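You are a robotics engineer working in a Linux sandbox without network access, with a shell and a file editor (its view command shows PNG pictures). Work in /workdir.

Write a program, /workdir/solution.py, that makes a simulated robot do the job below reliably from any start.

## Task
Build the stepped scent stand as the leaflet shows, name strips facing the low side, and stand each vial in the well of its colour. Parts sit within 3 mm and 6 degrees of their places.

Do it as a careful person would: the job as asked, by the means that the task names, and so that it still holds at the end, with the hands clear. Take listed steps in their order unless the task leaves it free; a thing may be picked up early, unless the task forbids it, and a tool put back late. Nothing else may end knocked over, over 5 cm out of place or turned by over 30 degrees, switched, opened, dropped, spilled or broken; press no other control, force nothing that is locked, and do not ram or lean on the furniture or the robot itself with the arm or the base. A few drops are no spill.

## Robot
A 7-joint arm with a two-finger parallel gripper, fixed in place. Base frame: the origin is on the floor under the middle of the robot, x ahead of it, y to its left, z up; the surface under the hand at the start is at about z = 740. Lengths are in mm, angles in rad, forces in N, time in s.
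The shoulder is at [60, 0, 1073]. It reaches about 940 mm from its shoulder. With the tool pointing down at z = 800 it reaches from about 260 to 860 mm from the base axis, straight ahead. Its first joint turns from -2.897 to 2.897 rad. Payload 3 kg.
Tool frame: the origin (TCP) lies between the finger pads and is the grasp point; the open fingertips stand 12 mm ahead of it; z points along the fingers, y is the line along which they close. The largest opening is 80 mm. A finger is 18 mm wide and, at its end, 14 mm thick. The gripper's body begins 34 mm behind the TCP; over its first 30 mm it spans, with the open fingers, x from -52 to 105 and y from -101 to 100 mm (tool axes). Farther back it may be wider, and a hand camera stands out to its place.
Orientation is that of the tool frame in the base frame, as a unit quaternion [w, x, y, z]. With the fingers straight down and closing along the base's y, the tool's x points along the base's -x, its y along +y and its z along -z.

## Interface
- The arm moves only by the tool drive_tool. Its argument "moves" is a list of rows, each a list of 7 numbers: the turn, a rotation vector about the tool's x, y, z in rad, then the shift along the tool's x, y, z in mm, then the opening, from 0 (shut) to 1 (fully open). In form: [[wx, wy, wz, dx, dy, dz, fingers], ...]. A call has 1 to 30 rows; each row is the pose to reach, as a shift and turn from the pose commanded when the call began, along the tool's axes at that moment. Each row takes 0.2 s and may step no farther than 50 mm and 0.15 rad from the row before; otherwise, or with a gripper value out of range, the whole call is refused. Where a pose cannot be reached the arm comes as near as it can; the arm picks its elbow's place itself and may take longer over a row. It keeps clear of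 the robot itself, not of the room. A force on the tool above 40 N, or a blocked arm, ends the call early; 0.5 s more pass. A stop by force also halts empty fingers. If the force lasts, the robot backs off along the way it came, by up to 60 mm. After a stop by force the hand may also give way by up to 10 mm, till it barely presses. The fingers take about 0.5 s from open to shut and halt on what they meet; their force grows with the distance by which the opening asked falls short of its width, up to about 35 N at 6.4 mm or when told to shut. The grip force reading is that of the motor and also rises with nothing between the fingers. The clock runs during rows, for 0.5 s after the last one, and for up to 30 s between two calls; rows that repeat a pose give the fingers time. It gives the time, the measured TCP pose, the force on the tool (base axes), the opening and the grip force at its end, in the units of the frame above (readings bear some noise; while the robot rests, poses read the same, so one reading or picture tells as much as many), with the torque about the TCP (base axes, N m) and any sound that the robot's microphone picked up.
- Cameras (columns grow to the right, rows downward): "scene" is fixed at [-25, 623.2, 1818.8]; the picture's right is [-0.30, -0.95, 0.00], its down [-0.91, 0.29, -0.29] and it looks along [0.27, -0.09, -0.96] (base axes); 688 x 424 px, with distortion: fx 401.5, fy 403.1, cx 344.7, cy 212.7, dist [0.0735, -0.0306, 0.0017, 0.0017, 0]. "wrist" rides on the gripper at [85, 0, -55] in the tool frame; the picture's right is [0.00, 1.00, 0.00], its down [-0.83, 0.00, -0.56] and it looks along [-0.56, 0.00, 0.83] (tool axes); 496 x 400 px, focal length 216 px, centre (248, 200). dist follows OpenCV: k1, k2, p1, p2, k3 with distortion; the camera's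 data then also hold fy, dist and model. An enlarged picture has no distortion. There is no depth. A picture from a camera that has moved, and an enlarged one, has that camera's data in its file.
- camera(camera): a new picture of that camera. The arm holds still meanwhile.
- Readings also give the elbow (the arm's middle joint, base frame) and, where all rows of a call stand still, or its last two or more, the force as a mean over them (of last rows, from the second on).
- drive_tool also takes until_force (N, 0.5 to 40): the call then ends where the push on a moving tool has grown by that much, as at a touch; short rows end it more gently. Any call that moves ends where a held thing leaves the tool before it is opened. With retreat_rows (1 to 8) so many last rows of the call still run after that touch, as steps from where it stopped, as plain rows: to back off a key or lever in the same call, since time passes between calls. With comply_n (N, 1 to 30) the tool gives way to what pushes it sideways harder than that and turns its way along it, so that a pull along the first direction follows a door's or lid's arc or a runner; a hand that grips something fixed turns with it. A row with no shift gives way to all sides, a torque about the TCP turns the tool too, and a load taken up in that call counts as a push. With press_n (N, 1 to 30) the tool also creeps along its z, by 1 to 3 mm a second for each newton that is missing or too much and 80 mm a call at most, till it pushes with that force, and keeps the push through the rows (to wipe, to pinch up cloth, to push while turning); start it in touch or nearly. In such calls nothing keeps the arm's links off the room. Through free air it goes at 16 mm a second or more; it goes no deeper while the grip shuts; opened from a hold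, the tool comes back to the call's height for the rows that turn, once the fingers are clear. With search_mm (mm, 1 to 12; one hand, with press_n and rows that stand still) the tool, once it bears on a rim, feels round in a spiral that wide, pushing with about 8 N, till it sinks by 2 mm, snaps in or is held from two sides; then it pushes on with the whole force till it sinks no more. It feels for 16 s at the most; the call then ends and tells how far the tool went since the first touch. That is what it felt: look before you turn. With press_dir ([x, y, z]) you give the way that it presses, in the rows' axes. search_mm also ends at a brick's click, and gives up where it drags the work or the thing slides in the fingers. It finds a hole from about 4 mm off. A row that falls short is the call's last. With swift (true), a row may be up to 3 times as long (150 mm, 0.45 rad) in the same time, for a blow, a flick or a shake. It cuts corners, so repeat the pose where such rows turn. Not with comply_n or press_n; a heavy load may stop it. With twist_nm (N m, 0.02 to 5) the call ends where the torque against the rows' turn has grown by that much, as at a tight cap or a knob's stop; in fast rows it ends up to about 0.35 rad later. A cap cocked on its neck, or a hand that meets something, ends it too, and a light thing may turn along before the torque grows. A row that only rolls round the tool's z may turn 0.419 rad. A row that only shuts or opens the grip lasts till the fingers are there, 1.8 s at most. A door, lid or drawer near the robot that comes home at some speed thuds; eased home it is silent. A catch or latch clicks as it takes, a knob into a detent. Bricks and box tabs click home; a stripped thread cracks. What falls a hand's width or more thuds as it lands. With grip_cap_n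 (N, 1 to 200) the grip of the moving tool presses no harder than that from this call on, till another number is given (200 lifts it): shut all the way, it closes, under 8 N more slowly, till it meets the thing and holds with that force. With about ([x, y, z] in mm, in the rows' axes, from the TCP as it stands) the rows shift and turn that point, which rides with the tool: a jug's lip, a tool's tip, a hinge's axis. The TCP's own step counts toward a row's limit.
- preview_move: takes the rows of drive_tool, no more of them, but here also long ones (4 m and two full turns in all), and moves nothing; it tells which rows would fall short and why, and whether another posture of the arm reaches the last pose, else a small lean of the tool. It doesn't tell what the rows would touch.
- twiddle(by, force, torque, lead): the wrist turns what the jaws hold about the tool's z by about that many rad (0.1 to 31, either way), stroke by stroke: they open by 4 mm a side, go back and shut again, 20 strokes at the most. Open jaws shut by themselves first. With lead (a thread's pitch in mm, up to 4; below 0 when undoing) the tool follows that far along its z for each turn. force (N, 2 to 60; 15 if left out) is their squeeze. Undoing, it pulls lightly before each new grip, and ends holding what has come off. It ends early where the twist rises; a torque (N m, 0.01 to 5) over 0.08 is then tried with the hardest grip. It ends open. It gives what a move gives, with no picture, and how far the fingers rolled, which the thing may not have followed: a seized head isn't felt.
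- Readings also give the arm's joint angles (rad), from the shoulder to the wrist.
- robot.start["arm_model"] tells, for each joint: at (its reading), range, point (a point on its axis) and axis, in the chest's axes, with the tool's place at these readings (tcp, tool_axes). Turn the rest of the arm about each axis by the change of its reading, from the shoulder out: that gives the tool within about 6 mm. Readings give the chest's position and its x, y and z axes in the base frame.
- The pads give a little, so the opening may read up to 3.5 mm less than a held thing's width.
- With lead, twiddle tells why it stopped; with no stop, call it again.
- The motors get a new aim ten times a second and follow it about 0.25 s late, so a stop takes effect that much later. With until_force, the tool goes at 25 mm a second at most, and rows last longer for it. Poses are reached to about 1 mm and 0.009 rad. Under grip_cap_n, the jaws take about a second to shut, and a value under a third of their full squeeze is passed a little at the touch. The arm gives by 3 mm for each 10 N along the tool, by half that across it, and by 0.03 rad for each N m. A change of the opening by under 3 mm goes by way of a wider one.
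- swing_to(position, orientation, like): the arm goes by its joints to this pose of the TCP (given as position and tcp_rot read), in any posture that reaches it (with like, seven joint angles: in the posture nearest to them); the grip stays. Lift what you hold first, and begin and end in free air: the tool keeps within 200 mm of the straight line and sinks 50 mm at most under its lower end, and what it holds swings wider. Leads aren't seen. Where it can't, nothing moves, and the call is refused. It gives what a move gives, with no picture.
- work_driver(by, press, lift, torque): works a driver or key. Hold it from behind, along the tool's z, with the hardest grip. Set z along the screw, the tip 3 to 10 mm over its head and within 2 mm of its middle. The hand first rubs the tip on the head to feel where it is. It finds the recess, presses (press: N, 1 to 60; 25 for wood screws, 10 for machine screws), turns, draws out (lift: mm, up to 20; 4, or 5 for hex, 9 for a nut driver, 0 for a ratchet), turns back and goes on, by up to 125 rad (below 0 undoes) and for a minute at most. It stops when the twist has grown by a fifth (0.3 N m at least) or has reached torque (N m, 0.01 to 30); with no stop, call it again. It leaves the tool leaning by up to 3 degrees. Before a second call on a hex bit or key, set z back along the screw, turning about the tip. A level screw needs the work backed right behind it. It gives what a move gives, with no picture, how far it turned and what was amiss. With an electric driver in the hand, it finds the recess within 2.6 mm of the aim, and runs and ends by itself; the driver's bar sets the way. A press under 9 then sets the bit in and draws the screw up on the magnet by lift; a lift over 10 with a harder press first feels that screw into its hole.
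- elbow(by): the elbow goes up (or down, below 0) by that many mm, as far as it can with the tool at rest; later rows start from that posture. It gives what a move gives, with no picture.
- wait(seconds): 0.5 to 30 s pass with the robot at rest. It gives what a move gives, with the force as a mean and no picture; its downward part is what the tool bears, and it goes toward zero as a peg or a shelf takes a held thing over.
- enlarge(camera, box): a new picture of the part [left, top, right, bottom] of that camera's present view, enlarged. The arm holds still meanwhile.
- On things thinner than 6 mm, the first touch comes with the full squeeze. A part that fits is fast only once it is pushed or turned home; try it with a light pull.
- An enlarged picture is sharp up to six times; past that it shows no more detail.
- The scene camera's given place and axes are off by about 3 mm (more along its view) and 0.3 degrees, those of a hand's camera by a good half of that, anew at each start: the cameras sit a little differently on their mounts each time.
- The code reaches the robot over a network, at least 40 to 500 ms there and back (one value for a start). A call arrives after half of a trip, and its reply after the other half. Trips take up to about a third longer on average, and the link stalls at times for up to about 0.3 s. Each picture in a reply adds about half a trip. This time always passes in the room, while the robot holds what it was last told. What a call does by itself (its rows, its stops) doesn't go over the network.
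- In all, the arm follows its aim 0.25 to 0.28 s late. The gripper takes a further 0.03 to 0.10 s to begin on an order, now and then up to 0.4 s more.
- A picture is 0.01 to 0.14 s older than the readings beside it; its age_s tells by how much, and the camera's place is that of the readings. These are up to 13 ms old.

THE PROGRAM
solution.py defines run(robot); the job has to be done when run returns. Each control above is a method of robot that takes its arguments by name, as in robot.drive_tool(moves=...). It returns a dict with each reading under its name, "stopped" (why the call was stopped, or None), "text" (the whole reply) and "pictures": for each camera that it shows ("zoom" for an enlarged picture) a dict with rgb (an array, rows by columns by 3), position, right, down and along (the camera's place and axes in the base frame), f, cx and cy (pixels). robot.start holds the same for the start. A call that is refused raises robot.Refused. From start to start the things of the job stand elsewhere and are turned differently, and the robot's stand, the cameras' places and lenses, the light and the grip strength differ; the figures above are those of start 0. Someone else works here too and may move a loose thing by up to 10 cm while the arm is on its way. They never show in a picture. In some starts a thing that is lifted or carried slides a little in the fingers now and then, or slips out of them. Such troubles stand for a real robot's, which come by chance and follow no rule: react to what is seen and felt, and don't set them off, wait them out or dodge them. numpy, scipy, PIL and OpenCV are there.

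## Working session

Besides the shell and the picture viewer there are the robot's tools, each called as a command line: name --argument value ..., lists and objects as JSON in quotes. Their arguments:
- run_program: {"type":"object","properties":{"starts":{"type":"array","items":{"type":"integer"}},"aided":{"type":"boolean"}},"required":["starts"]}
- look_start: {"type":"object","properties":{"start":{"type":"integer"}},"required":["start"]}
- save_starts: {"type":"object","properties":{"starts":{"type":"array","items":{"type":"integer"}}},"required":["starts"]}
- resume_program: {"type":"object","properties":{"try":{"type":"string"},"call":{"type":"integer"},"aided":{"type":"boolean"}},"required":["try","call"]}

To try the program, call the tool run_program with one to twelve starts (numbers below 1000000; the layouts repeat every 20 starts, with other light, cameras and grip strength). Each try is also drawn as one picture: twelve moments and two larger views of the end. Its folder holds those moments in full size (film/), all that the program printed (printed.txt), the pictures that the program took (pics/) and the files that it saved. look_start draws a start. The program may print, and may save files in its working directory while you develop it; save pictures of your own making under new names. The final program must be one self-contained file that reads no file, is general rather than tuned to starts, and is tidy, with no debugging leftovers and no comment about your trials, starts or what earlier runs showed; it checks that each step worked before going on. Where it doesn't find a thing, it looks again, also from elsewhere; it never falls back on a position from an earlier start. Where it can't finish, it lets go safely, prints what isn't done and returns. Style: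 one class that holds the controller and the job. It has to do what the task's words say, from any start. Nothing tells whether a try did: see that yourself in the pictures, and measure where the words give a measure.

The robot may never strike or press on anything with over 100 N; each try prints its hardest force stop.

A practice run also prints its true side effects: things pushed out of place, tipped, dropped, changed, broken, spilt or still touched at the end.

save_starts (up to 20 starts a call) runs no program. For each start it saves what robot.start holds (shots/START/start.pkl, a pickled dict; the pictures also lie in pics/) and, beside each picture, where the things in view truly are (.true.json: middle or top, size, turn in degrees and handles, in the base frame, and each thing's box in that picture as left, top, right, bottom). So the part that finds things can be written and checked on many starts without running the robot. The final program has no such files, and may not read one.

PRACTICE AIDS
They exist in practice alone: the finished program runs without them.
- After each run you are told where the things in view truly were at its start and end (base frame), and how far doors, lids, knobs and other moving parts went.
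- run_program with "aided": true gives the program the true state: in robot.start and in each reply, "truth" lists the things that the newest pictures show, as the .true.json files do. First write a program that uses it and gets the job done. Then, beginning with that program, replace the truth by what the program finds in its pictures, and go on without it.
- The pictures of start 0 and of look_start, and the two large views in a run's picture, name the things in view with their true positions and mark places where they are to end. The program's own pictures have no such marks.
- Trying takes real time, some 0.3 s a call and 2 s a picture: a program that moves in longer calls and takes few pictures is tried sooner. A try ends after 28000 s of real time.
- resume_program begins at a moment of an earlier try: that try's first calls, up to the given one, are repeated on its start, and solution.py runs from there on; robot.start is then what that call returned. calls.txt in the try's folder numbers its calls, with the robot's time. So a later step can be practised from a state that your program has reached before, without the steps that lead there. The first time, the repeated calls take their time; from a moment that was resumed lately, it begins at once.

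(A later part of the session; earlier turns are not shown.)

```bash
cd /workdir && cat src/d_vision.py
```

```text
# ---------------------------------------------------------------- seeing

OPPONENT = np.float32([[0.33, 0.34, 0.33], [0.7, -0.7, 0], [0.45, 0.45, -0.9]])
FAINT_EDGE = 2.5  # grey levels per pixel
FINEST = 0.5  # offsets of edges count in pixels, or in this length where a pixel is smaller
ABSENT, DOUBTFUL, SURE, PLAIN = 0.15, 0.28, 0.4, 0.58  # shares of edges that the pictures bear out

# Expected errors of a pose: along and about the base axes, and in the fingers the tool's axes.
CLOSE, ROUGH = (2, 2, 0, 0, 0, 0.01), (6, 6, 0, 0, 0, 0.03)
LOOSE, ASKEW = (2, 2, 2, 0.02, 0.02, 0.02), (5, 5, 6, 0.1, 0.1, 0.05)
FIRM, SLID = (0.7, 0.15, 0.7, 0.003, 0.01, 0.003), (4, 0.3, 4, 0.005, 0.1, 0.005)


def project(view, points):
    """Pixels and depths of points."""
    local = apply(inverse(view.camera), points)
    depth = local[..., 2].clip(1e-3)
    return local[..., :2] * view.f / depth[..., None] + view.centre, depth


def sample(image, pixels, blend=cv2.INTER_LINEAR):
    return cv2.remap(image, pixels.clip(-9, 9999).astype(np.float32), None, blend)


def make_view(picture, mount, tool, opening):
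    """A picture with its camera's pose, its gradients and the pixels clear of the hand."""
    given = pose(picture["position"])
    given[:3, :3] = np.transpose([picture["right"], picture["down"], picture["along"]])
    view = Record(given=given, camera=given @ mount, f=picture["f"], tool=tool,
                  centre=np.array([picture["cx"], picture["cy"]]) - 0.5)
    rgb = cv2.GaussianBlur(np.float32(picture["rgb"]), (0, 0), 0.7)
    view.clear = np.pad(np.ones((rgb.shape[0] - 6, rgb.shape[1] - 6), np.uint8), 3)
    for lump in fingers(round(opening)).lumps + HAND.lumps[:1]:
        cover(view.clear, view, apply(tool, lump[lump[:, 2] > -40]))
    channels = rgb @ OPPONENT.T
    view.slopes = [cv2.Scharr(channels, cv2.CV_32F, *way, scale=1 / 32) for way in ((1, 0), (0, 1))]
    plain = (view.clear > 0) & (rgb.min(2) > 0.72 * rgb.max(2)) & (rgb.min(2) > 80)
    view.colour = rgb / np.float32(np.median(rgb[plain], 0) if plain.sum() > 500 else 170)
    return view


def cover(layer, view, points, margin=7):
    """Clears the part of a layer of a view that the points span."""
    pixels, depth = project(view, points)
    if (depth > 5).any():
        hull = cv2.convexHull(pixels[depth > 5].astype(np.int32))
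        cv2.fillConvexPoly(layer, hull, 0)
        cv2.polylines(layer, [hull], True, 0, margin)


def in_sight(view, points, blockers):
    """Which points the picture shows; blockers are pairs of body and pose."""
    pixels, depth = project(view, points)
    seen = (sample(view.clear, pixels[None], cv2.INTER_NEAREST)[0] > 0) & (depth > 35)
    eye = view.camera[:3, 3]
    rays = unit(points - eye)
    for solid, frame in blockers:
        middle = apply(frame, solid.centre) - eye
        near = seen & (middle @ middle - (rays @ middle) ** 2 < solid.radius ** 2)
        if near.any():
            seen[near] = ~hides(solid, frame, eye, points[near])
    return seen


def outline(shape, frame, eye):
    """A shape's edge samples that the eye does not merely graze, and its round parts' flanks."""
    x, y, _ = eye = apply(inverse(frame), eye)
    points = shape.edges[:, :3]
    edges = [shape.edges[outside(shape.body, points + 12 * unit(eye - points)) > 0.8]]
    for (radius, z), side in product(shape.drums if np.hypot(x, y) > 15 else [], (-1, 1)):
        angle = np.arctan2(y, x) + side * np.arccos(radius / np.hypot(x, y))
        edges.append([[radius * np.cos(angle), radius * np.sin(angle), z, 0, 0, 1]])
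    edges = np.concatenate(edges)
    return apply(frame, edges[:, :3]), edges[:, 3:] @ frame[:3, :3].T


def match_edges(view, members, blockers, floor, centre, spread):
    """Looks across each visible edge of the members (shape, pose) for edges in the picture.

    Gives, per sample, the offsets and strengths of the edges found, the sample's weight,
    and how its offset follows a twist of the members about the centre.
    """
    eye, axes = view.camera[:3, 3], view.camera[:3, :3]
    points, ways = map(np.vstack, zip(*[outline(*member, eye) for member in members]))
    seen = points[:, 2] > floor + 1.5
    if seen.any():
        seen &= in_sight(view, points, [(s.body, frame) for s, frame in members] + blockers)
    if not seen.any():
        return None
    points, ways = points[seen], ways[seen]
    pixels, depth = project(view, points)
    along = project(view, points + ways)[0] - pixels
    weight, along = norm(along).clip(0, 1), unit(along)
    across = along[:, ::-1] * (1, -1)
    pull = np.c_[across * view.f, -np.sum(across * (pixels - view.centre), 1)] @ axes.T
    pull /= depth[:, None]
    grain = (FINEST * view.f / depth).clip(1)[:, None]
    jacobian = np.hstack([pull, np.cross(points - centre, pull)]) / grain

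    reach = np.ceil(np.clip(2.5 * norm(jacobian * spread).max() + 3, 4, 40))
    offsets = np.arange(-reach, reach + 0.1, 0.5)
    probes = pixels[:, None] + offsets[:, None] * (grain * across)[:, None]
    gx, gy = (sample(slope, probes, cv2.INTER_CUBIC) for slope in view.slopes)
    total = np.sum(gx ** 2 + gy ** 2, 2)
    power = np.sum((gx * across[:, :1, None] + gy * across[:, 1:, None]) ** 2, 2)
    before, here, after = power[:, :-2], power[:, 1:-1], power[:, 2:]
    strength = (4 * power - 3 * total).clip(0) / (total + FAINT_EDGE ** 2)
    strength *= np.sqrt(power / (ndimage.maximum_filter1d(power, 13) + 1e-9))
    strength = strength[:, 1:-1] * (here > before) * (here >= after)
    where = offsets[1:-1] + 0.25 * (after - before) / (2 * here - before - after).clip(1e-6)
    best = np.argsort(-strength, 1)[:, :8]
    return (np.take_along_axis(where, best, 1).clip(-99, 99), np.take_along_axis(strength, best, 1),
            weight, jacobian)


def pull_of_edges(where, strength, weight, moved, blur):
    """Each sample's offset to its likeliest edge, and how far to trust that."""
    vote = strength * np.exp(-0.5 * ((where - moved[:, None]) / blur) ** 2)
    return where[np.arange(len(where)), vote.argmax(1)], vote.max(1) * weight


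def fit(members, views, blockers, floor, spread, rounds=2):
    """Moves the members as one onto their edges in the views.

    spread holds the expected errors along and about the base axes. Gives the motion,
    the share of the visible edges that the pictures bear out, and their amount.
    """
    spread = np.array(spread, float) + 1e-6
    centre = apply(members[0][1], members[0][0].body.centre)
    chance = np.random.default_rng(0)
    twist = np.zeros(6)
    result = Record(motion=pose(), score=0.0, amount=0.0)
    for lap in range(rounds):
        moved = [(shape, nudge(twist, centre) @ frame) for shape, frame in members]
        found = [match_edges(view, moved, blockers, floor, centre, spread / (1 + 2 * lap))
                 for view in views]
        if not any(found):
            break
        where, strength, weight, jacobian = map(np.concatenate, zip(*filter(None, found)))
        step = np.zeros(6)
        scatter = np.median(norm(jacobian * spread))
        some = chance.permutation(len(where))[:200]
        for scale in (1.2, 0.6, 0.3) if lap == 0 and scatter > 0.7 else ():
            trials = step + np.vstack([np.zeros(6), chance.normal(size=(300, 6))]) * spread * scale
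            miss = np.float32(where[some]) - np.float32(trials @ jacobian[some].T)[..., None]
            blur = max(1, 0.3 * scale * float(scatter))
            votes = strength[some] * np.exp(-0.5 * (miss / blur) ** 2)
            step = trials[np.argmax(votes.max(2) @ weight[some] / weight[some].sum()
                                    - 0.003 * np.sum((trials / spread) ** 2, 1))]
        for blur in (1.5, 1.5, 1.2, 1.2, 1.0, 1.0, 0.8, 0.8):
            offset, trust = pull_of_edges(where, strength, weight, jacobian @ step, blur)
            step = np.linalg.solve(jacobian.T * trust @ jacobian + np.diag(spread ** -2),
                                   jacobian.T @ (trust * offset) - twist / spread ** 2)
        twist += step
        result = Record(motion=nudge(twist, centre), score=trust.sum() / weight.sum(),
                        amount=weight.sum())
    return result


def weight_of_evidence(found):
    return found.score * found.amount ** 0.2


def ring_masked(place, views, blockers):
    """From -1 to 1, how far the ring round a well is hidden where a vial in it would hide it."""
    bare, masked = (fit([(WELL_RING, place)], views, blockers + vial, -np.inf, (1, 1, 0, 0, 0, 0))
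                    for vial in ([], [(VIAL.body, place)]))
    behind = max(bare.amount - masked.amount, 0)
    shown = np.clip(bare.score * bare.amount - masked.score * masked.amount, 0, behind)
    return (masked.score * behind - 2 * shown) / (behind + 10)


def fit_in_hand(shape, frame, view, blockers, down):
    """The motion of a part between the fingers, from a view given in the tool's frame.

    Any motion but a slide downward has to be borne out the better, the larger it is.
    """
    def refit(start, *spreads):
        for spread in spreads:
            found = fit([(shape, start @ frame)], [view], blockers, -np.inf, spread, 3)
            start = found.motion = found.motion @ start
        return found

    def credit(found):
        shift = found.motion[:3, 3]
        oddness = norm(shift - max(shift @ down, 0) * down) / 30 + norm(turn_of(found.motion))
        return weight_of_evidence(found) / (1 + oddness)

    firm = refit(pose(), FIRM)
    slides = [*product((0, 7, 14, 21), (0, -5, 5, -12, 12)), (0, -20), (0, 20)]
    slid = max((refit(pose(drop * down * (1, 0, 1), swing * DEG * Y), SLID, FIRM)
                for drop, swing in slides), key=credit)
    found = slid if credit(slid) > 1.05 * credit(firm) else firm
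    return found.motion if found.amount > 45 and found.score > DOUBTFUL else pose()


def calibrate(members, views, blockers, floor, mount):
    """One step of fitting the camera's mount to the finger pads and to things on the table.

    Gives the new mount, the table's rise and each member's motion.
    """
    spread = np.array([3] * 3 + [0.01] * 3 + [10] + [5, 5, 0.05] * len(members))
    normal, target = np.diag(spread ** -2), np.zeros(len(spread))
    target[:6] = -np.r_[mount[:3, 3], turn_of(mount)] / spread[:6] ** 2
    sights = [(i, member, view) for (i, member), view in product(enumerate(members), views)]
    sights += [(None, (PADS, view.tool), Record(**{**vars(view), "clear": view.clear | 1}))
               for view in views]
    for i, (shape, frame), view in sights:
        alone = fit([(shape, frame)], [view], blockers, floor, (2, 2, 2, 0, 0, 0.005), rounds=1)
        moved = alone.motion @ frame
        centre, eye, axes = frame[:3, 3], view.camera[:3, 3], view.camera[:3, :3]
        found = match_edges(view, [(shape, moved)], blockers, floor, centre, 0)
        if alone.score < 0.35 or alone.amount < 20 or not found:
            continue
        *edges, jacobian = found
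        offset, trust = pull_of_edges(*edges, np.zeros(len(jacobian)), 0.8)
        offset += jacobian @ np.r_[moved[:3, 3] - centre, turn_of(alone.motion)]
        rows = np.zeros((len(offset), len(spread)))
        rows[:, :3] = -jacobian[:, :3] @ axes
        rows[:, 3:6] = -(jacobian[:, 3:] + np.cross(centre - eye, jacobian[:, :3])) @ axes
        if i is not None:
            rows[:, [7 + 3 * i, 8 + 3 * i, 6, 9 + 3 * i]] = jacobian[:, [0, 1, 2, 5]]
        normal += rows.T * trust @ rows
        target += rows.T @ (trust * offset)
    step = np.linalg.solve(normal, target)
    motions = [nudge(np.array([x, y, step[6], 0, 0, yaw]), frame[:3, 3])
               for (x, y, yaw), (_, frame) in zip(step[7:].reshape(-1, 3), members)]
    return mount @ pose(step[:3], step[3:6]), step[6], motions


def colours_at(points, views, blockers):
    """The colours seen at the points, as multiples of each picture's plain grey."""
    seen = [sample(view.colour, project(view, points)[0][None])[0][in_sight(view, points, blockers)]
            for view in views]
    return np.vstack(seen)


def is_paint(image, paint):
    hue, leeway, least, most, darkest, lightest = PAINTS[paint]
    h, s, v = cv2.split(cv2.cvtColor(image, cv2.COLOR_RGB2HSV))
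    return ((abs((h - hue + 180) % 360 - 180) <= leeway) & (least <= s) & (s <= most)
            & (darkest <= v) & (v <= lightest))


def paint_share(colours, paint):
    return is_paint(colours[None], paint).mean() if len(colours) else 0.0


def stray_paint(view, paint, things):
    """Per pixel, 1 for paint that the things (body, pose, paint) do not account for.

    Elsewhere it is 0 on things of a like colour, -0.5 on other things and -1 beside them.
    """
    telling, bare = view.clear.copy(), view.clear.copy()
    for solid, frame, own in things:
        for lump in solid.lumps:
            cover(bare, view, apply(frame, lump))
            if own == paint or {own, paint} <= {"brown", "beech"}:
                cover(telling, view, apply(frame, lump))
    painted = is_paint(view.colour, "deep black" if paint == "black" else paint) * telling
    painted = cv2.morphologyEx(painted, cv2.MORPH_OPEN, np.ones((3, 3)))
    painted = cv2.morphologyEx(painted, cv2.MORPH_CLOSE, np.ones((13, 13)))
    return cv2.GaussianBlur(np.where(painted, 1, np.float32(bare + telling) / -2), (0, 0), 2)


def tumble(shape, views, layers, low, high, count=30):
    """Poses, turned anyhow between two corners, that lay a shape on the views' stray paint."""
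    def cover_of(points):
        return sum(sample(layer, project(view, points)[0])
                   for view, layer in zip(views, layers)).mean(1)

    def scored(frames):
        points = probes @ frames[:, :3, :3].transpose(0, 2, 1) + frames[:, None, :3, 3]
        return cover_of(points) - (low[2] - points[..., 2].min(1)).clip(0) / 20

    def jolts(number, shift, turn):
        frames = np.tile(pose(), (number, 1, 1))
        frames[:, :3, :3] = Rotation.from_rotvec(chance.normal(0, turn, (number, 3))).as_matrix()
        frames[:, :3, 3] = chance.normal(0, shift, (number, 3))
        return frames

    chance, solid = np.random.default_rng(0), shape.body
    probes = 0.9 * (chance.permutation(solid.points)[:50] - solid.centre)
    seeds = chance.uniform(low, high, (8, 30000, 1, 3))
    seeds = seeds.reshape(-1, 3)[np.argsort(np.concatenate([cover_of(s) for s in seeds]))[-100:]]
    frames = jolts(6000, solid.radius / 4, 3)
    frames[:, :3, 3] += np.tile(seeds, (60, 1))
    frames = frames[np.argsort(scored(frames))[-2 * count:]]
    for shift in (12, 12, 8, 8, 6, 4, 3, 2):
        trials = frames[:, None] @ np.concatenate([[pose()], jolts(50, shift, shift / 40)])
        best = scored(trials.reshape(-1, 4, 4)).reshape(len(frames), -1).argmax(1)
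        frames = trials[np.arange(len(frames)), best]
    return list(frames[np.argsort(-scored(frames))[:count]] @ pose(-solid.centre))


def overlap(shape, frame, views, layers):
    """How far a shape's silhouettes coincide with the patches of stray paint that they touch."""
    both, either = 0, 1
    for view, layer in zip(views, layers):
        beside = view.clear.copy()
        for lump in shape.body.lumps:
            cover(beside, view, apply(frame, lump), margin=1)
        shadow = (view.clear > beside) & (abs(layer) > 0.02)
        if shadow.any():
            patches = cv2.connectedComponents(np.uint8(layer > 0.02))[1]
            paint = np.isin(patches, np.unique(patches[shadow])) & (patches > 0)
            both, either = both + np.sum(paint & shadow), either + np.sum(paint | shadow)
    return both / either


def lookalikes(shape):
    """Turns about a shape's middle and slides along it that change its outline little."""
    solid = shape.body
    along, *across = np.eye(3)[np.argsort(-np.ptp(solid.points, axis=0))]
    twists = [np.r_[0, 0, 0, quarters * np.pi / 2 * along] for quarters in (1, 2, 3)]
    twists += [np.r_[0, 0, 0, np.pi * axis] for axis in across]
    twists += [np.r_[share * solid.radius * along, 0, 0, 0]
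               for share in (-0.45, -0.3, -0.15, 0.15, 0.3, 0.45)]
    return [nudge(twist, solid.centre) for twist in twists]


def make_chart(views, low, high, cell=2.0):
    """A grid over the table on which the views are laid together, level by level."""
    size = [fft.next_fast_len(int(n)) for n in (np.array(high) - low) / cell]
    return Record(views=views, low=np.array(low, float), cell=cell, size=size, levels={})


def flatten(chart, view, image, z):
    """A picture laid on the chart at height z, and how much each cell of it counts."""
    plane = np.array([[chart.cell, 0, chart.low[0]], [0, chart.cell, chart.low[1]],
                      [0, 0, z], [0, 0, 1]])
    lens = np.array([[view.f, 0, view.centre[0]], [0, view.f, view.centre[1]], [0, 0, 1]])
    warp = lens @ inverse(view.camera)[:3] @ plane
    flat, clear = (cv2.warpPerspective(layer, warp, chart.size,
                                       flags=cv2.INTER_LINEAR | cv2.WARP_INVERSE_MAP)
                   for layer in (image, view.clear))
    columns, rows = (np.arange(n, dtype=np.float32) for n in chart.size)
    a, b, c = map(float, warp[2])
    depth = a * columns + b * rows[:, None] + c
    detail = float(view.f ** 2 * max(view.camera[2, 3] - z, 1)) / depth.clip(30) ** 3
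    return flat, clear * (depth > 30) * detail.clip(0, 0.5)


def edge_map(chart, z):
    """Edges that the views agree on at height z: unit numbers with twice the edge's angle."""
    if z not in chart.levels:
        total, weights = 0, 0.03
        for view in chart.views:
            flat, weight = flatten(chart, view, view.colour @ (160 * OPPONENT.T), z)
            gx, gy = (cv2.Scharr(flat, cv2.CV_32F, *way, scale=1 / 32) for way in ((1, 0), (0, 1)))
            xx, yy, xy = (cv2.transform(p, np.ones((1, 3))) for p in (gx * gx, gy * gy, gx * gy))
            total += (yy - xx - 2j * xy) * (weight / (xx + yy + 2 * FAINT_EDGE ** 2))
            weights += weight
        chart.levels[z] = fft.fft2(total / weights)
    return chart.levels[z]


def sweep(chart, shape, rest, floor, count=120):
    """The likeliest poses of a shape that rests in one way on a floor."""
    points, ways = outline(shape, rest, 1e4 * Z)
    shown = (abs(ways[:, 2]) < 0.5) & (points[:, 2] > 1.5)
    shown &= ~hides(shape.body, rest, 1e4 * Z, points)
    points, ways = points[shown], ways[shown]
    tall = points[:, 2].max() > 70
    if not tall:
        top = points[:, 2] > points[:, 2].max() - 12
        points, ways = points[top], ways[top]
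        points[:, 2] = np.median(points[:, 2])
    round_about = bool(shape.drums) and rest[2, 2] > 0.9
    radius = norm(points[:, :2]).max()
    best = np.full(chart.size[::-1], -1, np.float32)
    heading = np.zeros_like(best)
    for yaw in [0] if round_about else np.arange(0, 2 * np.pi, 2 * chart.cell / radius):
        turn = pose(turn=yaw * Z)
        cells = np.round(apply(turn, points)[:, :2] / chart.cell).astype(int) % chart.size
        twice = (apply(turn, ways) @ (1, 1j, 0)) ** 2
        spectrum = 0
        for z in np.unique(points[:, 2].round()):
            stencil = np.zeros(best.shape, np.complex64)
            level = points[:, 2].round() == z
            np.add.at(stencil, (cells[level, 1], cells[level, 0]), twice[level])
            spectrum += edge_map(chart, round(floor + z)) * fft.fft2(stencil).conj()
        score = fft.ifft2(spectrum).real
        heading[score > best] = yaw
        best = np.maximum(best, score)
    peaks = np.argwhere((best == ndimage.maximum_filter(best, 9)) & (best > 0.05 * len(points)))
    peaks = sorted(peaks, key=lambda peak: -best[tuple(peak)])[:count]
    return [pose((*(chart.low + peak[::-1] * chart.cell), floor), heading[tuple(peak)] * Z) @ rest
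            for peak in peaks]
```

```bash
cd /workdir && sed -n 1,420p src/f_job.py
```

```text
# ---------------------------------------------------------------- the job

TABLE = 740.0
FARTHEST_BEARING = 100 * DEG  # beyond it the arm nears its own stand
SAG = 16.0  # room left under a carried part, in case it slides
TRIES = 15  # moves and setbacks allowed for each part


class StandBuilder:
    """The controller and the job. A step that goes wrong raises RuntimeError and is tried anew."""

    def __init__(self, robot):
        self.robot, self.setbacks = robot, (RuntimeError, robot.Refused)
        start = robot.start
        self.shoulder = start["chest position"] + np.dot(start["arm_model"]["point"][1],
                                                         start["chest axes"])
        self.read(start)
        self.aim, self.opening = self.tool, FULL_OPENING
        self.mount, self.floor = pose(), TABLE
        self.places, self.lost, self.done = {}, set(KIT), set()
        self.unfound, self.searches = set(), 0
        self.snags = []  # where the fingers met something that is no part of the kit
        self.seats = seating(CHEEKS, (-SLOT_X, SLOT_X))
        self.held = self.table = None

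    # ------------------------------------------------------------ moving

    def read(self, reply):
        turn = Rotation.from_quat(np.roll(reply["tcp_rot"], -1)).as_rotvec()
        self.tool, self.width = pose(reply["position"], turn), reply["width"]
        self.joints, self.push = reply["joint angles"], norm(reply["wrist_force"])

    def drive(self, aims, **options):
        """Drives through the poses and tells whether something stopped the arm.

        Rows count from the pose last commanded. The aim stands for that pose, drawn toward
        the measured one, so that each call steers out a part of the last one's error.
        """
        for first in range(0, len(aims), 22):
            batch = aims[first:first + 22]
            rows = [[*turn_of(step), *step[:3, 3], self.opening / FULL_OPENING]
                    for step in inverse(self.aim) @ batch]
            reply = self.robot.drive_tool(moves=np.array(rows).tolist(), **options)
            self.read(reply)
            lag = inverse(batch[-1]) @ self.tool
            astray = reply["stopped"] or norm(lag[:3, 3]) > 12 or norm(turn_of(lag)) > 0.04
            steered = batch[-1] @ pose(0.6 * lag[:3, 3], 0.4 * turn_of(lag))
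            self.aim = self.tool if astray else steered
            if self.held and self.width < self.held.width - 5:
                name = self.held.name
                self.places[name], self.held = self.held_place(), None
                self.lost.add(name)
                raise RuntimeError(f"the {name} slipped out")
            if astray:
                return True
        return False

    def follow(self, path, stride=35.0, **touch):
        aims = paced([self.aim, *path], stride, 0.125)
        if self.drive(aims + aims[-1:], **touch):
            raise RuntimeError("the arm did not get through")

    def settle(self, target, tolerance):
        """Comes down to a pose, or to a touch, steering out what the joints' friction leaves."""
        way = inverse(self.aim) @ target
        if norm(way[:3, 3]) > 9 or norm(turn_of(way)) > 0.05:
            self.follow([raised(target, 5)], 15, until_force=6)
        for height in (2.5, 0, 0, 0, 0, 0):
            if self.drive([raised(target, height)]):
                raise RuntimeError("the arm did not get through")
            slant = norm(turn_of(inverse(target) @ self.tool))
            miss = max(norm((self.tool - target)[:2, 3]), 70 * slant)
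            if self.push > 7 or height == 0 and miss < tolerance:
                break

    def lower(self, height, stride, **touch):
        """Goes straight down to a height of the TCP, or till it touches."""
        bottom = raised(self.aim, height - self.tool[2, 3])
        self.drive(paced([self.aim, bottom], stride, 0.1), **touch)

    def press(self, aims, force, **options):
        self.drive(aims, press_n=force, press_dir=(-self.aim[2, :3]).tolist(), **options)

    def feel_in(self, height):
        """Lowers the held part into its seat, giving way sideways; tells whether it got down."""
        self.lower(height - 5, 2, until_force=8, comply_n=1.5)
        if self.tool[2, 3] > height + 1.5:
            self.press([self.aim] * 8, 8, comply_n=1.5)
        if height + 5 < self.tool[2, 3] < height + 18:
            self.press([self.aim] * 3, 8, search_mm=3.5)
            self.press([self.aim] * 5, 8, comply_n=1.5)
        return self.tool[2, 3] < height + 2.5

    def right_elbow(self):
        """Brings the elbow back on top where it has drifted aside."""
        for _ in range(3):
            if abs(self.joints[2]) > 0.4:
                self.read(self.robot.elbow(by=100))
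                self.aim = self.tool
        if abs(self.joints[2]) > 1:
            self.rise(self.floor + CEILING - self.aim[2, 3])
            like = np.multiply(self.joints, (0, 0, 0, 1, 0, 1, 1))
            like[0] = to_polar(self.shoulder, self.tool)[0]
            quaternion = np.roll(Rotation.from_rotvec(turn_of(self.tool)).as_quat(), 1)
            with suppress(self.robot.Refused):
                self.read(self.robot.swing_to(position=self.tool[:3, 3].tolist(),
                                              orientation=quaternion.tolist(), like=like.tolist()))
            self.aim = self.tool

    def set_fingers(self, opening):
        if opening != self.opening:
            self.opening = opening
            self.drive([self.aim] * 2)

    def room(self, without=(), places=None):
        return Record(shoulder=self.shoulder, floor=self.floor, obstacles=self.snags + [
            (SHAPE[name].body, place) for name, place in (places or self.places).items()
            if name not in without and name not in self.lost])

    def held_place(self):
        return self.tool @ inverse(self.held.pose)

    def load(self):
        """The bodies that move with the tool; the held part also as far down as it may slide."""
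        load = [(HAND, pose()), (fingers(round(max(self.width, self.opening))), pose())]
        for sag in (0, SAG) if self.held else ():
            place = raised(self.held_place(), -sag)
            load.append((SHAPE[self.held.name].body, inverse(self.tool) @ place))
        return load

    def rise(self, least=0.0):
        """Goes straight up into free air, slowly at first."""
        top = free_above(self.room(), self.load(), raised(self.aim, max(least, 0)))
        height = top[2, 3] - self.aim[2, 3]
        if height > 1:
            first = raised(self.aim, min(20, height))
            if self.drive(paced([self.aim, first], 4, 0.1) + paced([first, top], 20, 0.1)):
                raise RuntimeError("the hand caught on something")

    def travel(self, target, opening):
        """Goes to the lowest free pose straight above a target."""
        self.rise()
        self.right_elbow()
        self.opening = 0 if self.held else opening
        room, load = self.room(), self.load()
        path = route(room, load, free_above(room, load, self.aim), free_above(room, load, target))
        if path is None:
            raise RuntimeError("there is no free way")
        self.follow(path)

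    # ------------------------------------------------------------ looking

    def picture(self):
        """A view from the hand camera; it also shows how the held part sits in the fingers."""
        picture = self.robot.camera(camera="wrist")["pictures"]["wrist"]
        view = make_view(picture, self.mount, self.tool, self.width)
        if self.held:
            shape, back = SHAPE[self.held.name], inverse(self.tool)
            in_hand = Record(**{**vars(view), "camera": back @ view.camera})
            blockers = [(solid, back @ place) for solid, place in self.room().obstacles]
            slide = fit_in_hand(shape, inverse(self.held.pose), in_hand, blockers, -back[:3, 2])
            self.held.pose = self.held.pose @ inverse(slide)
            cover(view.clear, view, apply(self.held_place(), shape.body.points))
        return view

    def views_from(self, spots):
        """Views from spots given as bearing, distance and height over the table."""
        views = []
        for bearing, distance, height in spots:
            bearing = np.clip(bearing, -FARTHEST_BEARING, FARTHEST_BEARING)
            polar = bearing, max(distance, 370), self.floor + height + 40 * bool(self.held), 0, 0, 0
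            with suppress(*self.setbacks):  # a view from short of the spot serves as well
                self.travel(from_polar(self.shoulder, polar, 30), FULL_OPENING)
            views.append(self.picture())
        return views

    def views_round(self, place):
        """Three views of a place, from other spots at each search."""
        x, y, _ = place[:3, 3] - self.shoulder
        bearing, distance = np.arctan2(y, x), np.hypot(x, y)
        self.rise(self.floor + 200 - self.aim[2, 3])
        return self.views_from([
            (bearing + 90 * np.sin(angle) / distance, distance + 70 * np.cos(angle), 230)
            for angle in np.array([-60, 180, 60]) * DEG + self.searches])

    def survey(self):
        """Views of all the table round the place that the scene camera looks at."""
        scene = self.robot.start["pictures"]["scene"]
        eye, along = np.array(scene["position"]), np.array(scene["along"])
        x, y, _ = eye + along * (self.floor - eye[2]) / along[2] - self.shoulder
        middle = np.arctan2(y, x)
        way, near, far = ((45, 410, 650), (60, 480, 740))[self.searches % 2]
        way *= DEG if to_polar(self.shoulder, self.tool)[0] < middle else -DEG
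        self.rise(self.floor + 290 - self.aim[2, 3])
        return self.views_from([(middle + a, near, 290) for a in np.linspace(-way, way, 5)]
                               + [(middle - a, far, 310) for a in np.linspace(-way, way, 6)])

    def assembly(self, names, guess):
        """The first of some things at a guessed place, with what it carries.

        Gives the members (shape, pose) that show where it is, and what may hide them.
        """
        name, riders = names[0], self.riders(names[0])
        carried = [(SHAPE[rider], guess @ inverse(self.places[name]) @ self.places[rider])
                   for rider in riders if rider not in self.lost]
        return ([(SHAPE[name], guess)] + [rider for rider in carried if rider[0] is SHELF],
                self.room([*names, *riders]).obstacles
                + [(shape.body, place) for shape, place in carried if shape is not SHELF])

    def examine(self, name, guess, views, spread):
        """Fits a thing to the views; gives its pose and how well the edges agree."""
        members, blockers = self.assembly([name], guess)
        found = fit(members, views, blockers, self.floor, spread)
        found.pose = found.motion @ guess
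        if SHAPE[name] is VIAL and self.is_in_well(found.pose):
            found.score += 0.25 * ring_masked(found.pose, views, blockers)
        return found

    def is_in_well(self, place):
        return place[2, 2] > 0.98 and any(
            norm((self.places[carrier] @ seat - place)[:3, 3]) < 5
            for carrier, seat in self.seats.values() if carrier in ROWS and carrier in self.places)

    def second_opinion(self, name, found, views):
        """A fit, or a clearly better one a little to its side or one well farther along."""
        beside = circle(12, 0, sides=5) if found.score < PLAIN else []
        along = [x * found.pose[:3, 0] for x in WELLS if x and name in ("base", *ROWS)]
        for shifts in (beside, along):
            fits = [self.examine(name, pose(shift) @ found.pose, views, ROUGH) for shift in shifts]
            better = [other for other in fits if other.amount > 35
                      and weight_of_evidence(other) > 1.15 * weight_of_evidence(found)]
            found = max(better, key=weight_of_evidence, default=found)
        return found

    def painted(self, names, place, views):
        """How well the colours at a place fit each of some things of one shape."""
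        members, blockers = self.assembly(names, place)
        colours = colours_at(apply(place, SHAPE[names[0]].skin), views,
                             blockers + [(shape.body, frame) for shape, frame in members])
        return np.array([paint_share(colours, PAINT[name]) for name in names])

    def riders(self, name):
        """The parts that a thing carries."""
        if name == "rack" and name in self.places:
            feet = apply(self.places[name], corners((-RACK_X, RACK_X), [0], [RACK_FLOOR]))
            return [cheek for cheek in CHEEKS
                    if cheek in self.places and norm(self.places[cheek][:3, 3] - feet).min() < 5]
        parts = [part for part in self.done if self.seats[part][0] == name]
        return parts + [rider for part in parts for rider in self.riders(part)]

    def is_built_in(self, name):
        return name in CHEEKS and name in self.done and not self.done.isdisjoint(ROWS)

    def note(self, name, place):
        """Notes where a thing is; what it carries has gone along."""
        for rider in self.riders(name):
            self.places[rider] = place @ inverse(self.places[name]) @ self.places[rider]
        self.places[name] = place
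        self.lost.discard(name)

    def review(self, views, near, needed=(), least=ABSENT):
        """Brings the things near a place up to date, and tells which of them are gone.

        A thing is gone with less than the least score, a needed one unless it is seen for sure.
        """
        gone = []
        for name in [name for name in KIT if name in self.places and name not in self.lost]:
            if (self.is_built_in(name) or any(name in self.riders(other) for other in self.lost)
                    or name not in needed and norm((self.places[name] - near)[:2, 3]) > 230):
                continue
            place = self.places[name]
            level = any(norm((rest - place)[2, :3]) < 1e-3 for rest in SHAPE[name].rests)
            found = self.examine(name, place, views, CLOSE if level else LOOSE)
            if found.amount < (35 if name in needed else 70):
                continue
            if name in needed:
                found = self.second_opinion(name, found, views)
            unseated = name in needed and name in self.done and not self.is_seated(name, found.pose)
            if unseated or found.score < (SURE if name in needed else least):
                gone.append(name)
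                self.lost.add(name)
            elif found.score > SURE and (name in needed or name not in self.done):
                self.note(name, found.pose)
        return gone

    def look(self, *needed):
        gone = self.review([self.picture()], self.tool, needed)
        if gone:
            raise RuntimeError("not seen where it was: " + ", ".join(gone))

    def slots(self):
        """The poses in which a cheek can stand in the base or the rack."""
        boards = ("base", SLOT_X, SLOT_FLOOR), ("rack", RACK_X, RACK_FLOOR)
        return [self.places[board] @ pose((side * x, 0, floor), yaw * Z)
                for (board, x, floor), yaw, side in product(boards, (0, np.pi), (-1, 1))
                if board not in self.lost]

    def sightings(self, names, chart, rest, floor):
        """Poses on a floor at which the outline and the colour of one of some things show."""
        shape = SHAPE[names[0]]
        for guess in sweep(chart, shape, rest, floor):
            faces_robot = guess[:3, 1] @ (guess[:3, 3] - self.shoulder) >= 0
            near_base = norm((guess - self.places.get("base", guess))[:3, 3]) <= 600
            if shape is LEAFLET and not (faces_robot and near_base):
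                continue
            if self.painted(names, guess, chart.views).max() > 0.25:
                yield guess

    def level_finds(self, names, chart, fallen):
        """Fits of lost things of one shape that rest level on the table, in a slot or a seat."""
        shape, rests = SHAPE[names[0]], [pose()]
        guesses = [self.places[name] for name in names if name in self.places]
        if shape is CHEEK:
            racked = self.sightings(names, chart, pose(), self.floor + RACK_FLOOR)
            guesses, rests = [*self.slots(), *islice(racked, 4)], []
        if fallen and names[0] in self.seats:
            guesses, rests = guesses + [self.goal(name) for name in names], shape.rests
        for rest in rests:
            guesses += islice(self.sightings(names, chart, rest, self.floor), 2 * len(names) + 5)
        for shelf in [rider for rider in self.riders(names[0]) if rider in ROWS]:
            seat = self.seats[shelf][1]
            guesses += [guess @ pose(turn=yaw * Z) @ inverse(seat) for yaw in (0, np.pi)
                        for guess in sweep(chart, SHELF, pose(), self.floor + seat[2, 3], 2)]
        finds = sorted((self.examine(names[0], guess, chart.views, ROUGH) for guess in guesses),
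                       key=weight_of_evidence, reverse=True)
        return finds + [self.second_opinion(names[0], found, chart.views) for found in finds[:2]]

    def paint_layers(self, name, views):
        things = [(SHAPE[other].body, place, PAINT[other]) for other, place in self.places.items()
                  if other not in self.lost]
        return [stray_paint(view, PAINT[name], things) for view in views]

    def askew_finds(self, name, chart, level):
        """Fits of a part that has come to lie on or against other things."""
        def merit(found):
            sunk = -clearance(shape.body, found.pose, self.room().obstacles, self.floor, 0)
            found.overlap = overlap(shape, found.pose, views, layers)
            if shape is VIAL:  # only its cap is painted all over
                cap = self.painted([name], found.pose, views)[0]
                found.overlap = 0.7 * found.overlap + 0.6 * cap
            return found.score * found.amount ** 0.5 * found.overlap / (1 + (sunk / 15) ** 2)

        shape, last = SHAPE[name], np.array([*self.places[name][:2, 3], self.floor])
        views, layers = chart.views, self.paint_layers(name, chart.views)
        guesses = tumble(shape, views, layers, last - (220, 220, 0), last + (220, 220, 170))
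        tops = {round(apply(place, solid.points)[:, 2].max() / 4) * 4
                for solid, place in self.room().obstacles
                if solid is SHELF.body or solid is BASE.body}
        level = level + [self.examine(name, guess, views, ASKEW)
                         for top, rest in product(tops, shape.rests if shape is VIAL else [])
                         for guess in islice(self.sightings([name], chart, rest, top), 5)]
        guesses += [found.pose for found in sorted(level, key=merit)[-8:]]
        for kept, varied in ((12, 0), (6, 3), (10, 0), (4, 2), (8, 0), (3, 0), (0, 0)):
            finds = sorted((self.examine(name, guess, views, ASKEW) for guess in guesses),
                           key=merit, reverse=True)
            guesses = [found.pose for found in finds[:kept]]
            guesses += [best @ change for best in guesses[:varied] for change in lookalikes(shape)]
        for found in finds:
            found.score -= 0.1  # a fit with more freedom has to be clearly better
        return [found for found in finds if found.overlap > 0.7
                and clearance(shape.body, found.pose, [], self.floor, 0) > -5]

    def search(self, views, fallen):
        """Looks for the lost things in the views: upright on the table, or fallen anyhow."""
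        eyes = np.array([view.camera[:2, 3] for view in views])
        chart = make_chart(views, eyes.min(0) - 250, eyes.max(0) + 400)
        for shape in (BASE, SHELF, CHEEK, RACK, LEAFLET, VIAL):
            names = [name for name in KIT if name in self.lost and SHAPE[name] is shape]
            if not names:
                continue
            finds = self.level_finds(names, chart, fallen)
            for name in names:
                if fallen and name in self.seats and name in self.places:
                    finds += self.askew_finds(name, chart, finds)
            riders = [rider for other in self.lost for rider in self.riders(other)]
            taken, kept, merits = self.room(riders + [*CHEEKS] * (shape is SHELF)).obstacles, [], []
            for found in sorted(finds, key=weight_of_evidence, reverse=True):
                clear_of_well = raised(found.pose, WELL_DEPTH * (shape is VIAL))
                if (found.amount > 40
                        and clearance(shape.body, clear_of_well, taken, -np.inf, 0) > -3.5):
                    merit = [self.likelihood(name, found, views) for name in names]
                    if any(merit):
                        taken.append((shape.body, found.pose))
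                        kept.append(found.pose)
                        merits.append(merit)
            for k, i in zip(*linear_sum_assignment(np.reshape(merits, (-1, len(names))), True)):
                if merits[k][i]:
                    self.note(names[i], self.right_way_round(names[i], kept[k], views, fallen))

    def likelihood(self, name, found, views):
        """How well a fit passes for a thing; the farther from its last place, the more is asked."""
        way = norm((found.pose - self.places.get(name, found.pose))[:2, 3])
        merit = found.score * self.painted([name], found.pose, views)[0]
        if merit < ABSENT or found.score < DOUBTFUL + min(way, 450) / 2400:
            return 0.0
        if name in ROWS and found.pose[2, 2] < 0.5 and overlap(
                SHELF, found.pose, views, self.paint_layers(name, views)) < 0.6:
            return 0.0
        return merit * found.amount ** 0.2 / (1 + way / 5000)

    def right_way_round(self, name, place, views, fallen):
        """Settles the half turns that a board's outline leaves open."""
        def wells_seen(place):
            return sum(paint_share(colours_at(apply(place, circle(15.8, 16, x)), views,
                                              [(SHELF.body, place)]), paint)
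                       for x, paint in zip(WELLS, ROWS[name][:2]))

        options = [place, place @ pose(turn=np.pi * Z)]
        if name in ("base", "rack"):
            before = self.places.get(name, place)
            return max(options, key=lambda option: option[:3, 0] @ before[:3, 0])
        if name not in ROWS:
            return place
        options += [option @ pose(16 * Z, np.pi * X) for option in options if fallen]
        return max(options, key=lambda option: wells_seen(option) - 0.15 * option[2, 2])

    def find_kit(self):
        """Finds the kit, the table's height and the error of the hand camera's mount."""
        views = []
        while self.lost and self.searches < 2:
```

```bash
cd /workdir && sed -n 420,810p src/f_job.py
```

```text
        while self.lost and self.searches < 2:
            views += self.survey()
            self.searches += 1
            for _ in range(2):
                self.search(views, fallen=False)
                self.calibrate(views)
                self.calibrate(views)
        if self.lost & {"base", *CHEEKS, *ROWS}:
            raise RuntimeError("not found: " + ", ".join(sorted(self.lost)))
        for name in self.places:
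            self.places[name] = self.examine(name, self.places[name], views, CLOSE).pose
        things = self.room().obstacles
        feet = np.vstack([apply(place, solid.points)[:, :2] for solid, place in things])
        self.table = Record(views=views, things=things, rim=ConvexHull(feet).equations)

    def calibrate(self, views):
        names = [name for name in self.places if SHAPE[name] is not CHEEK
                 and name not in ("rack", "leaflet")]
        members = [(SHAPE[name], self.places[name]) for name in names]
        self.mount, rise, motions = calibrate(members, views, self.room(names).obstacles,
                                              self.floor, self.mount)
        self.floor += rise
        motions = dict(zip(names, motions))
        for name, place in self.places.items():
            self.places[name] = motions.get(name, pose(rise * Z)) @ place
        for view in views:
            view.camera = view.given @ self.mount

    def find_lost(self):
        """Looks for the lost things round where they were last, then all over the table."""
        def go_through(views, near):
            carriers = [name for name in KIT if self.lost.intersection(self.riders(name))]
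            self.review(views, near, ["base", *carriers])
            self.search(views, fallen=True)
            if self.review(views, near, least=DOUBTFUL):
                self.search(views, fallen=True)

        views, tried = [], []
        for name in [name for name in KIT if name in self.lost and name in self.places]:
            place = self.places[name]
            if name in self.lost and all(norm((place - other)[:2, 3]) > 100 for other in tried):
                tried.append(place)
                views += self.views_round(place)
                go_through(views, place)
        if self.lost:
            go_through(views + self.survey(), self.places["base"])
        self.searches += 1
        self.unfound = set(self.lost)
        self.done = {name for name in self.done if self.is_built_in(name) or self.is_seated(name)}

    def goal(self, name, places=None):
        carrier, seat = self.seats[name]
        return (places or self.places)[carrier] @ seat

    def is_seated(self, name, place=None):
        if name in self.lost or name not in self.places:
            return False
        miss = inverse(self.goal(name)) @ (self.places[name] if place is None else place)
        angle = np.arccos(min(miss[2, 2], 1)) if SHAPE[name] is VIAL else norm(turn_of(miss))
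        centre = SHAPE[name].body.centre
        return norm(apply(miss, centre) - centre) < 3.5 and angle < 6 * DEG

    # ------------------------------------------------------------ planning

    def cost_in_turn(self, name, place, enough=EASY, cleared=False):
        """What it will cost to seat a part from a place (None: its seat) when its turn comes.

        cleared leaves out the vials that are still loose then.
        """
        order, places = list(self.seats), dict(self.places)
        for earlier in order[:order.index(name)]:
            if earlier not in self.done:
                places[earlier] = self.goal(earlier, places)
        loose = [later for later in order[order.index(name):] if cleared and SHAPE[later] is VIAL]
        goal = self.goal(name, places)
        move = choose_grasp(self.room([name, *loose], places), SHAPE[name],
                            goal if place is None else place, goal, enough)
        return move.cost if move else np.inf

    def choose_seating(self):
        """Picks the stand's low side and the cheeks' order so that the hand has most room."""
        def trouble(name):
            cost = self.cost_in_turn(name, self.places[name], 1)
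            return cost if cost < EASY else min(
                cost, self.cost_in_turn(name, self.places[name], 1, cleared=True) + EASY,
                self.cost_in_turn(name, None) + 2 * AWKWARD, 20 * AWKWARD)

        def total(base, seats, count=None):
            self.places["base"], self.seats = base, seats
            return sum(trouble(name) for name in list(seats)[:count] if name not in self.lost)

        orders = [seating(CHEEKS[::i], (-k * SLOT_X, k * SLOT_X)) for i in (1, -1) for k in (1, -1)]
        options = [(base, min(orders, key=lambda seats: total(base, seats, len(CHEEKS))))
                   for base in (self.places["base"], self.places["base"] @ pose(turn=np.pi * Z))]
        self.places["base"], self.seats = min(options, key=lambda option: total(*option))

    def free_spots(self, name, near, keep_clear=(), rest=None):
        """Poses for a part on bare table within easy reach, the near and roomy ones first.

        Unless a way to rest is given, it stands upright there, a cheek in a free slot.
        """
        solid, spots = SHAPE[name].body, []
        obstacles = self.room([name]).obstacles + list(keep_clear)
        if name in CHEEKS and rest is None:
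            yield from (slot for slot in self.slots() if norm((slot - near)[:3, 3]) > 10
                        and clearance(solid, raised(slot, 15), obstacles, -np.inf, 0) >= 0)
            return
        yaws, border = range(0, 360, 45), 70 if SHAPE[name] is VIAL else 10
        if rest is None:
            rest, yaws, border = pose(), (0, 90) if name in ROWS else [0], 20
        for yaw in yaws if name in CHEEKS else ():  # a cheek may also lie on the base
            spot = self.places["base"] @ pose(22 * Z, yaw * DEG * Z) @ rest
            spot[:2, 3] -= (apply(spot, solid.centre) - self.places["base"][:3, 3])[:2]
            if clearance(solid, raised(spot, 10), obstacles, -np.inf, 8) >= 8:
                yield spot
        for distance in range(400, 741, 20):
            for bearing in np.arange(-FARTHEST_BEARING, FARTHEST_BEARING, 20 / distance):
                spot = pose((*self.shoulder[:2], self.floor), bearing * Z) @ pose(distance * X)
                if max(self.table.rim @ (*spot[:2, 3], 1)) > -border:
                    continue
                for turned in [spot @ pose(turn=yaw * DEG * Z) @ rest for yaw in yaws]:
                    space = clearance(solid, turned, obstacles, -np.inf, 70)
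                    if space > 15:
                        spots.append((norm((spot - near)[:2, 3]) - 4 * space, turned))
        offered = []
        for _, spot in sorted(spots, key=lambda entry: entry[0]):
            if all(norm((spot - other)[:3] @ (40, 40, 40, 1)) > 39 for other in offered):
                under = apply(spot, solid.points) * (1, 1, 0) + self.floor * Z
                colours = colours_at(under, self.table.views, self.table.things)
                if len(colours) == 0 or paint_share(colours, "table") > 0.9:
                    offered.append(spot)
                    yield spot

    def plan(self, name, goal, fixed=()):
        """The first move toward getting a part to a goal: it may be to clear a vial away."""
        shape, start = SHAPE[name], self.places[name]
        loose = [other for other in self.places if SHAPE[other] is VIAL
                 and other not in (name, *fixed, *self.done, *self.lost)]
        move = choose_grasp(self.room([name]), shape, start, goal)
        if not move or move.cost > EASY:
            cleared = self.room([name, *loose])
            better = (choose_grasp(cleared, shape, start, goal)
                      or shape is SHELF and choose_drag(cleared, start, goal))
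            if better and (not move or better.cost + EASY < move.cost):
                swept = [(shape.body, better.goal)] + [
                    (solid, end.tool) for end in (better.take, better.put)
                    for solid in (HAND, fingers(end.opening))]
                space = {vial: clearance(VIAL.body, self.places[vial], swept, -np.inf, 9)
                         for vial in loose}
                if min(space.values(), default=9) < 8:
                    return self.plan_aside(min(space, key=space.get), swept, (name, *fixed)) or (
                        move and Record(name=name, **vars(move)))
                move = better
        return move and Record(name=name, **vars(move))

    def easy_spots(self, name, keep_clear=()):
        """Free spots from where a part is easy to seat."""
        least = self.cost_in_turn(name, None)
        return (spot for spot in islice(self.free_spots(name, self.places[name], keep_clear), 25)
                if self.cost_in_turn(name, spot) < least + EASY)

    def plan_aside(self, name, keep_clear=(), fixed=()):
        """The first move toward getting a part to an easy spot."""
        moves = (self.plan(name, spot, fixed) for spot in self.easy_spots(name, keep_clear))
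        return next(filter(None, moves), None)

    def plan_turn(self, name):
        """The first move toward setting a fallen part down so that the hand can right it.

        Failing that, it is set down in another way, to go on from there.
        """
        def leads_on(spot):
            moves = (choose_grasp(room, shape, spot, end, 2 * AWKWARD) for end in ends)
            return any(move and move.cost < 2 * AWKWARD for move in moves)

        def differs(spot):
            return norm((spot - start)[2, :3]) > 0.05 and spot[2, 2] > start[2, 2] - 0.3

        shape, start, room = SHAPE[name], self.places[name], self.room([name])
        ends = [self.goal(name), *islice(self.easy_spots(name), 8)]
        moves = (self.plan(name, spot) for suits in (leads_on, differs)
                 for rest in rests_from(shape, start)
                 for spot in islice(self.free_spots(name, start, rest=rest), 120) if suits(spot))
        return next(filter(None, moves), None)

    def next_move(self, name):
        """The next move for the part in turn; a later part that it would shut in goes first."""
        for later in self.seats:
            if later != name and later not in self.done | self.lost and later not in CHEEKS:
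                cost = self.cost_in_turn(later, self.places[later], AWKWARD, cleared=True)
                move = cost > AWKWARD and self.plan_aside(later)
                if move and move.name == later and not move.drags and move.cost < cost - EASY:
                    return move
        return (self.plan(name, self.goal(name)) or self.plan_aside(name)
                or self.places[name][2, 2] < 0.99 and self.plan_turn(name))

    # ------------------------------------------------------------ handling

    def reach_for(self, move):
        """Brings the open fingers to a part, looking on the way."""
        name, take = move.name, move.take
        self.travel(take.tool, take.opening)
        for height in (32, 24, 0):
            self.look(name)
            tool = self.places[name] @ take.twin @ move.grasp.pose
            shift = norm((tool - take.tool)[:3, 3])
            if shift > 6 or shift > 1.5 and not stance(
                    self.room([name]), self.places[name], [take.twin], move.grasp,
                    [take.opening - move.grasp.width]):
                raise RuntimeError(f"the grasp no longer suits the {name}")
            if height:
                self.settle(raised(tool, height), 1)
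            if height == 24:
                self.lower(tool[2, 3], 3, until_force=5)
        if norm((self.tool - tool)[:3, 3]) > 4:
            self.snags.append((fingers(take.opening), raised(self.tool, -5)))
            raise RuntimeError(f"the fingers did not get to the {name}")

    def take(self, move):
        """Grips the part that the fingers are round and lifts it."""
        name, grasp = move.name, move.grasp
        self.set_fingers(0)
        if abs(self.width + 1 - grasp.width) > 3.5:
            self.set_fingers(move.take.opening)
            self.lost.add(name)
            raise RuntimeError(f"the fingers missed the {name}")
        offset = inverse(self.places.pop(name) @ move.take.twin @ grasp.pose) @ self.tool
        self.snags = []
        self.held = Record(name=name, width=grasp.width, misses=0, bias=np.zeros(3), tried=[],
                           pose=grasp.pose @ pose(offset[:3, 3] * (1, 0, 1), turn_of(offset) * Y))
        self.rise(20)

    def drag(self, move):
        """Draws a shelf along the table with the fingertips on it."""
        self.lost.add(move.name)
        self.places[move.name] = move.goal
        end = pose((move.put.tool - move.take.tool)[:3, 3]) @ self.aim
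        self.press([self.aim] * 4 + paced([self.aim, end], 5, 0.1), 3)

    def put(self, spot=None):
        """Sets the held part down at a spot, or else in its seat, and lets go."""
        name, shape = self.held.name, SHAPE[self.held.name]
        needed = [self.seats[name][0]] if spot is None else []

        def aim(twins):
            goal = self.goal(name) if spot is None else spot
            put = stance(self.room(), goal, twins, self.held, LEAVING_PLAYS, slack=1.5)
            if not put:
                raise RuntimeError(f"the hand has no room to set the {name} down")
            return Record(goal=goal, **vars(put))

        put = aim(shape.twins)
        self.travel(put.tool, 0)
        self.look(*needed)
        self.follow([raised(aim([put.twin]).tool, 26)], 15, until_force=6)
        self.look(*needed)
        put = aim([put.twin])
        self.settle(pose(self.held.bias) @ raised(put.tool, 19 if shape is SHELF else 14.5), 0.6)
        above = self.tool
        if not (self.feel_in(put.tool[2, 3]) and self.lies_home(put.goal)):
            pushed = (self.tool - above)[:3, 3] * (1, 1, 0)
            self.held.bias = 0.7 * self.held.bias + pushed / max(norm(pushed) / 1.2, 1)
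            raise RuntimeError(f"the {name} does not go in")
        self.let_go(put.goal, put.opening)
        spread = (CLOSE if shape is VIAL else LOOSE) if needed else ROUGH
        found = self.examine(name, put.goal, [self.picture()], spread)
        if found.amount > 35:
            if found.score < DOUBTFUL or needed and not self.is_seated(name, found.pose):
                self.lost.add(name)
                raise RuntimeError(f"the {name} is not seen as it was set down")
            if not needed:
                self.places[name] = found.pose

    def lies_home(self, goal):
        """Whether both ends of the held board are down."""
        shape = SHAPE[self.held.name]
        if shape is VIAL:
            return True
        self.picture()
        return np.ptp(shape.body.points @ (self.held_place() - goal)[2, :3]) < 6.5

    def let_go(self, place, opening):
        self.places[self.held.name], self.held = place, None
        self.set_fingers(opening)
        self.rise(20)

    def put_aside(self):
        """Sets the held part down on a free spot other than the one tried last."""
        held, shape = self.held, SHAPE[self.held.name]
        place = self.held_place()
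        for rest in [None] + (rests_from(shape, place) if place[2, 2] < 0.9 else []):
            for spot in islice(self.free_spots(held.name, place, held.tried, rest), 60):
                if stance(self.room(), spot, shape.twins, held, LEAVING_PLAYS):
                    held.tried = [(shape.body, spot)]
                    return self.put(spot)
        held.tried = []
        raise RuntimeError(f"there is no room to set the {held.name} down")

    def put_again(self, name):
        """Goes on after a miss: the second calls for a search, the third for a new grasp."""
        self.held.misses += 1
        self.rise()
        self.look()
        if self.held.name != name or self.held.misses % 5 == 4:
            self.put_aside()
        elif self.held.misses % 5 == 2:
            self.lost.add("base")
        else:
            self.put()

    # ------------------------------------------------------------ the job

    def step(self, name):
        """Makes one move toward seating a part."""
        needed = {name, self.seats[name][0], "base"}
        if self.lost - (self.unfound - needed):
            self.find_lost()
        if self.lost & needed:
            raise RuntimeError("not found: " + ", ".join(self.lost & needed))
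        if name != self.to_do()[0]:
            return None
        if self.held:
            return self.put_again(name)
        if self.is_seated(name):
            return None
        move = not self.riders(name) and self.next_move(name)
        if not move:
            self.snags = []
            self.lost.add(name)
            raise RuntimeError(f"the {name} cannot be got at")
        self.reach_for(move)
        if move.drags:
            return self.drag(move)
        self.take(move)
        to_seat = np.allclose(move.goal, self.goal(name), atol=(0.1, 0.1, 0.1, 10))
        return self.put(None if move.name == name and to_seat else move.goal)

    def inspect(self):
        """Looks the finished stand over; what is not in its seat is to be done again."""
        self.review(self.views_round(self.places["base"]), self.places["base"], ROWS)
        if self.lost - self.unfound:
            self.find_lost()
        self.done = {name for name in self.done if self.is_seated(name)}

    def to_do(self):
        return [name for name in self.seats if name not in self.done]

    def build(self):
        self.find_kit()
        self.choose_seating()
        tries = dict.fromkeys(self.seats, TRIES)
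        while self.to_do() and tries[self.to_do()[0]]:
            name = self.to_do()[0]
            tries[name] -= 1
            try:
                self.step(name)
                if self.is_seated(name):
                    self.done.add(name)
                if not self.to_do():
                    self.inspect()
            except self.setbacks as setback:
                print(f"At the {name}: {setback}.")

    def leave(self):
        """Sets down what is still held and takes the hand clear."""
        for _ in range(3):
            if self.held:
                with suppress(*self.setbacks):
                    self.put_aside()
        with suppress(*self.setbacks):
            if self.held:
                self.lower(self.floor, 4, until_force=4)
                self.let_go(self.held_place(), self.held.width + 12)
        with suppress(*self.setbacks):
            self.rise(self.floor + 230 - self.aim[2, 3])

    def run(self):
        try:
            self.build()
        except self.setbacks as setback:
            print(f"Stopped: {setback}.")
        finally:
            self.leave()
        left = ", ".join(self.to_do())
        print(f"Not done: {left}." if left else "The stand is built and filled.")


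def run(robot):
    StandBuilder(robot).run()
```

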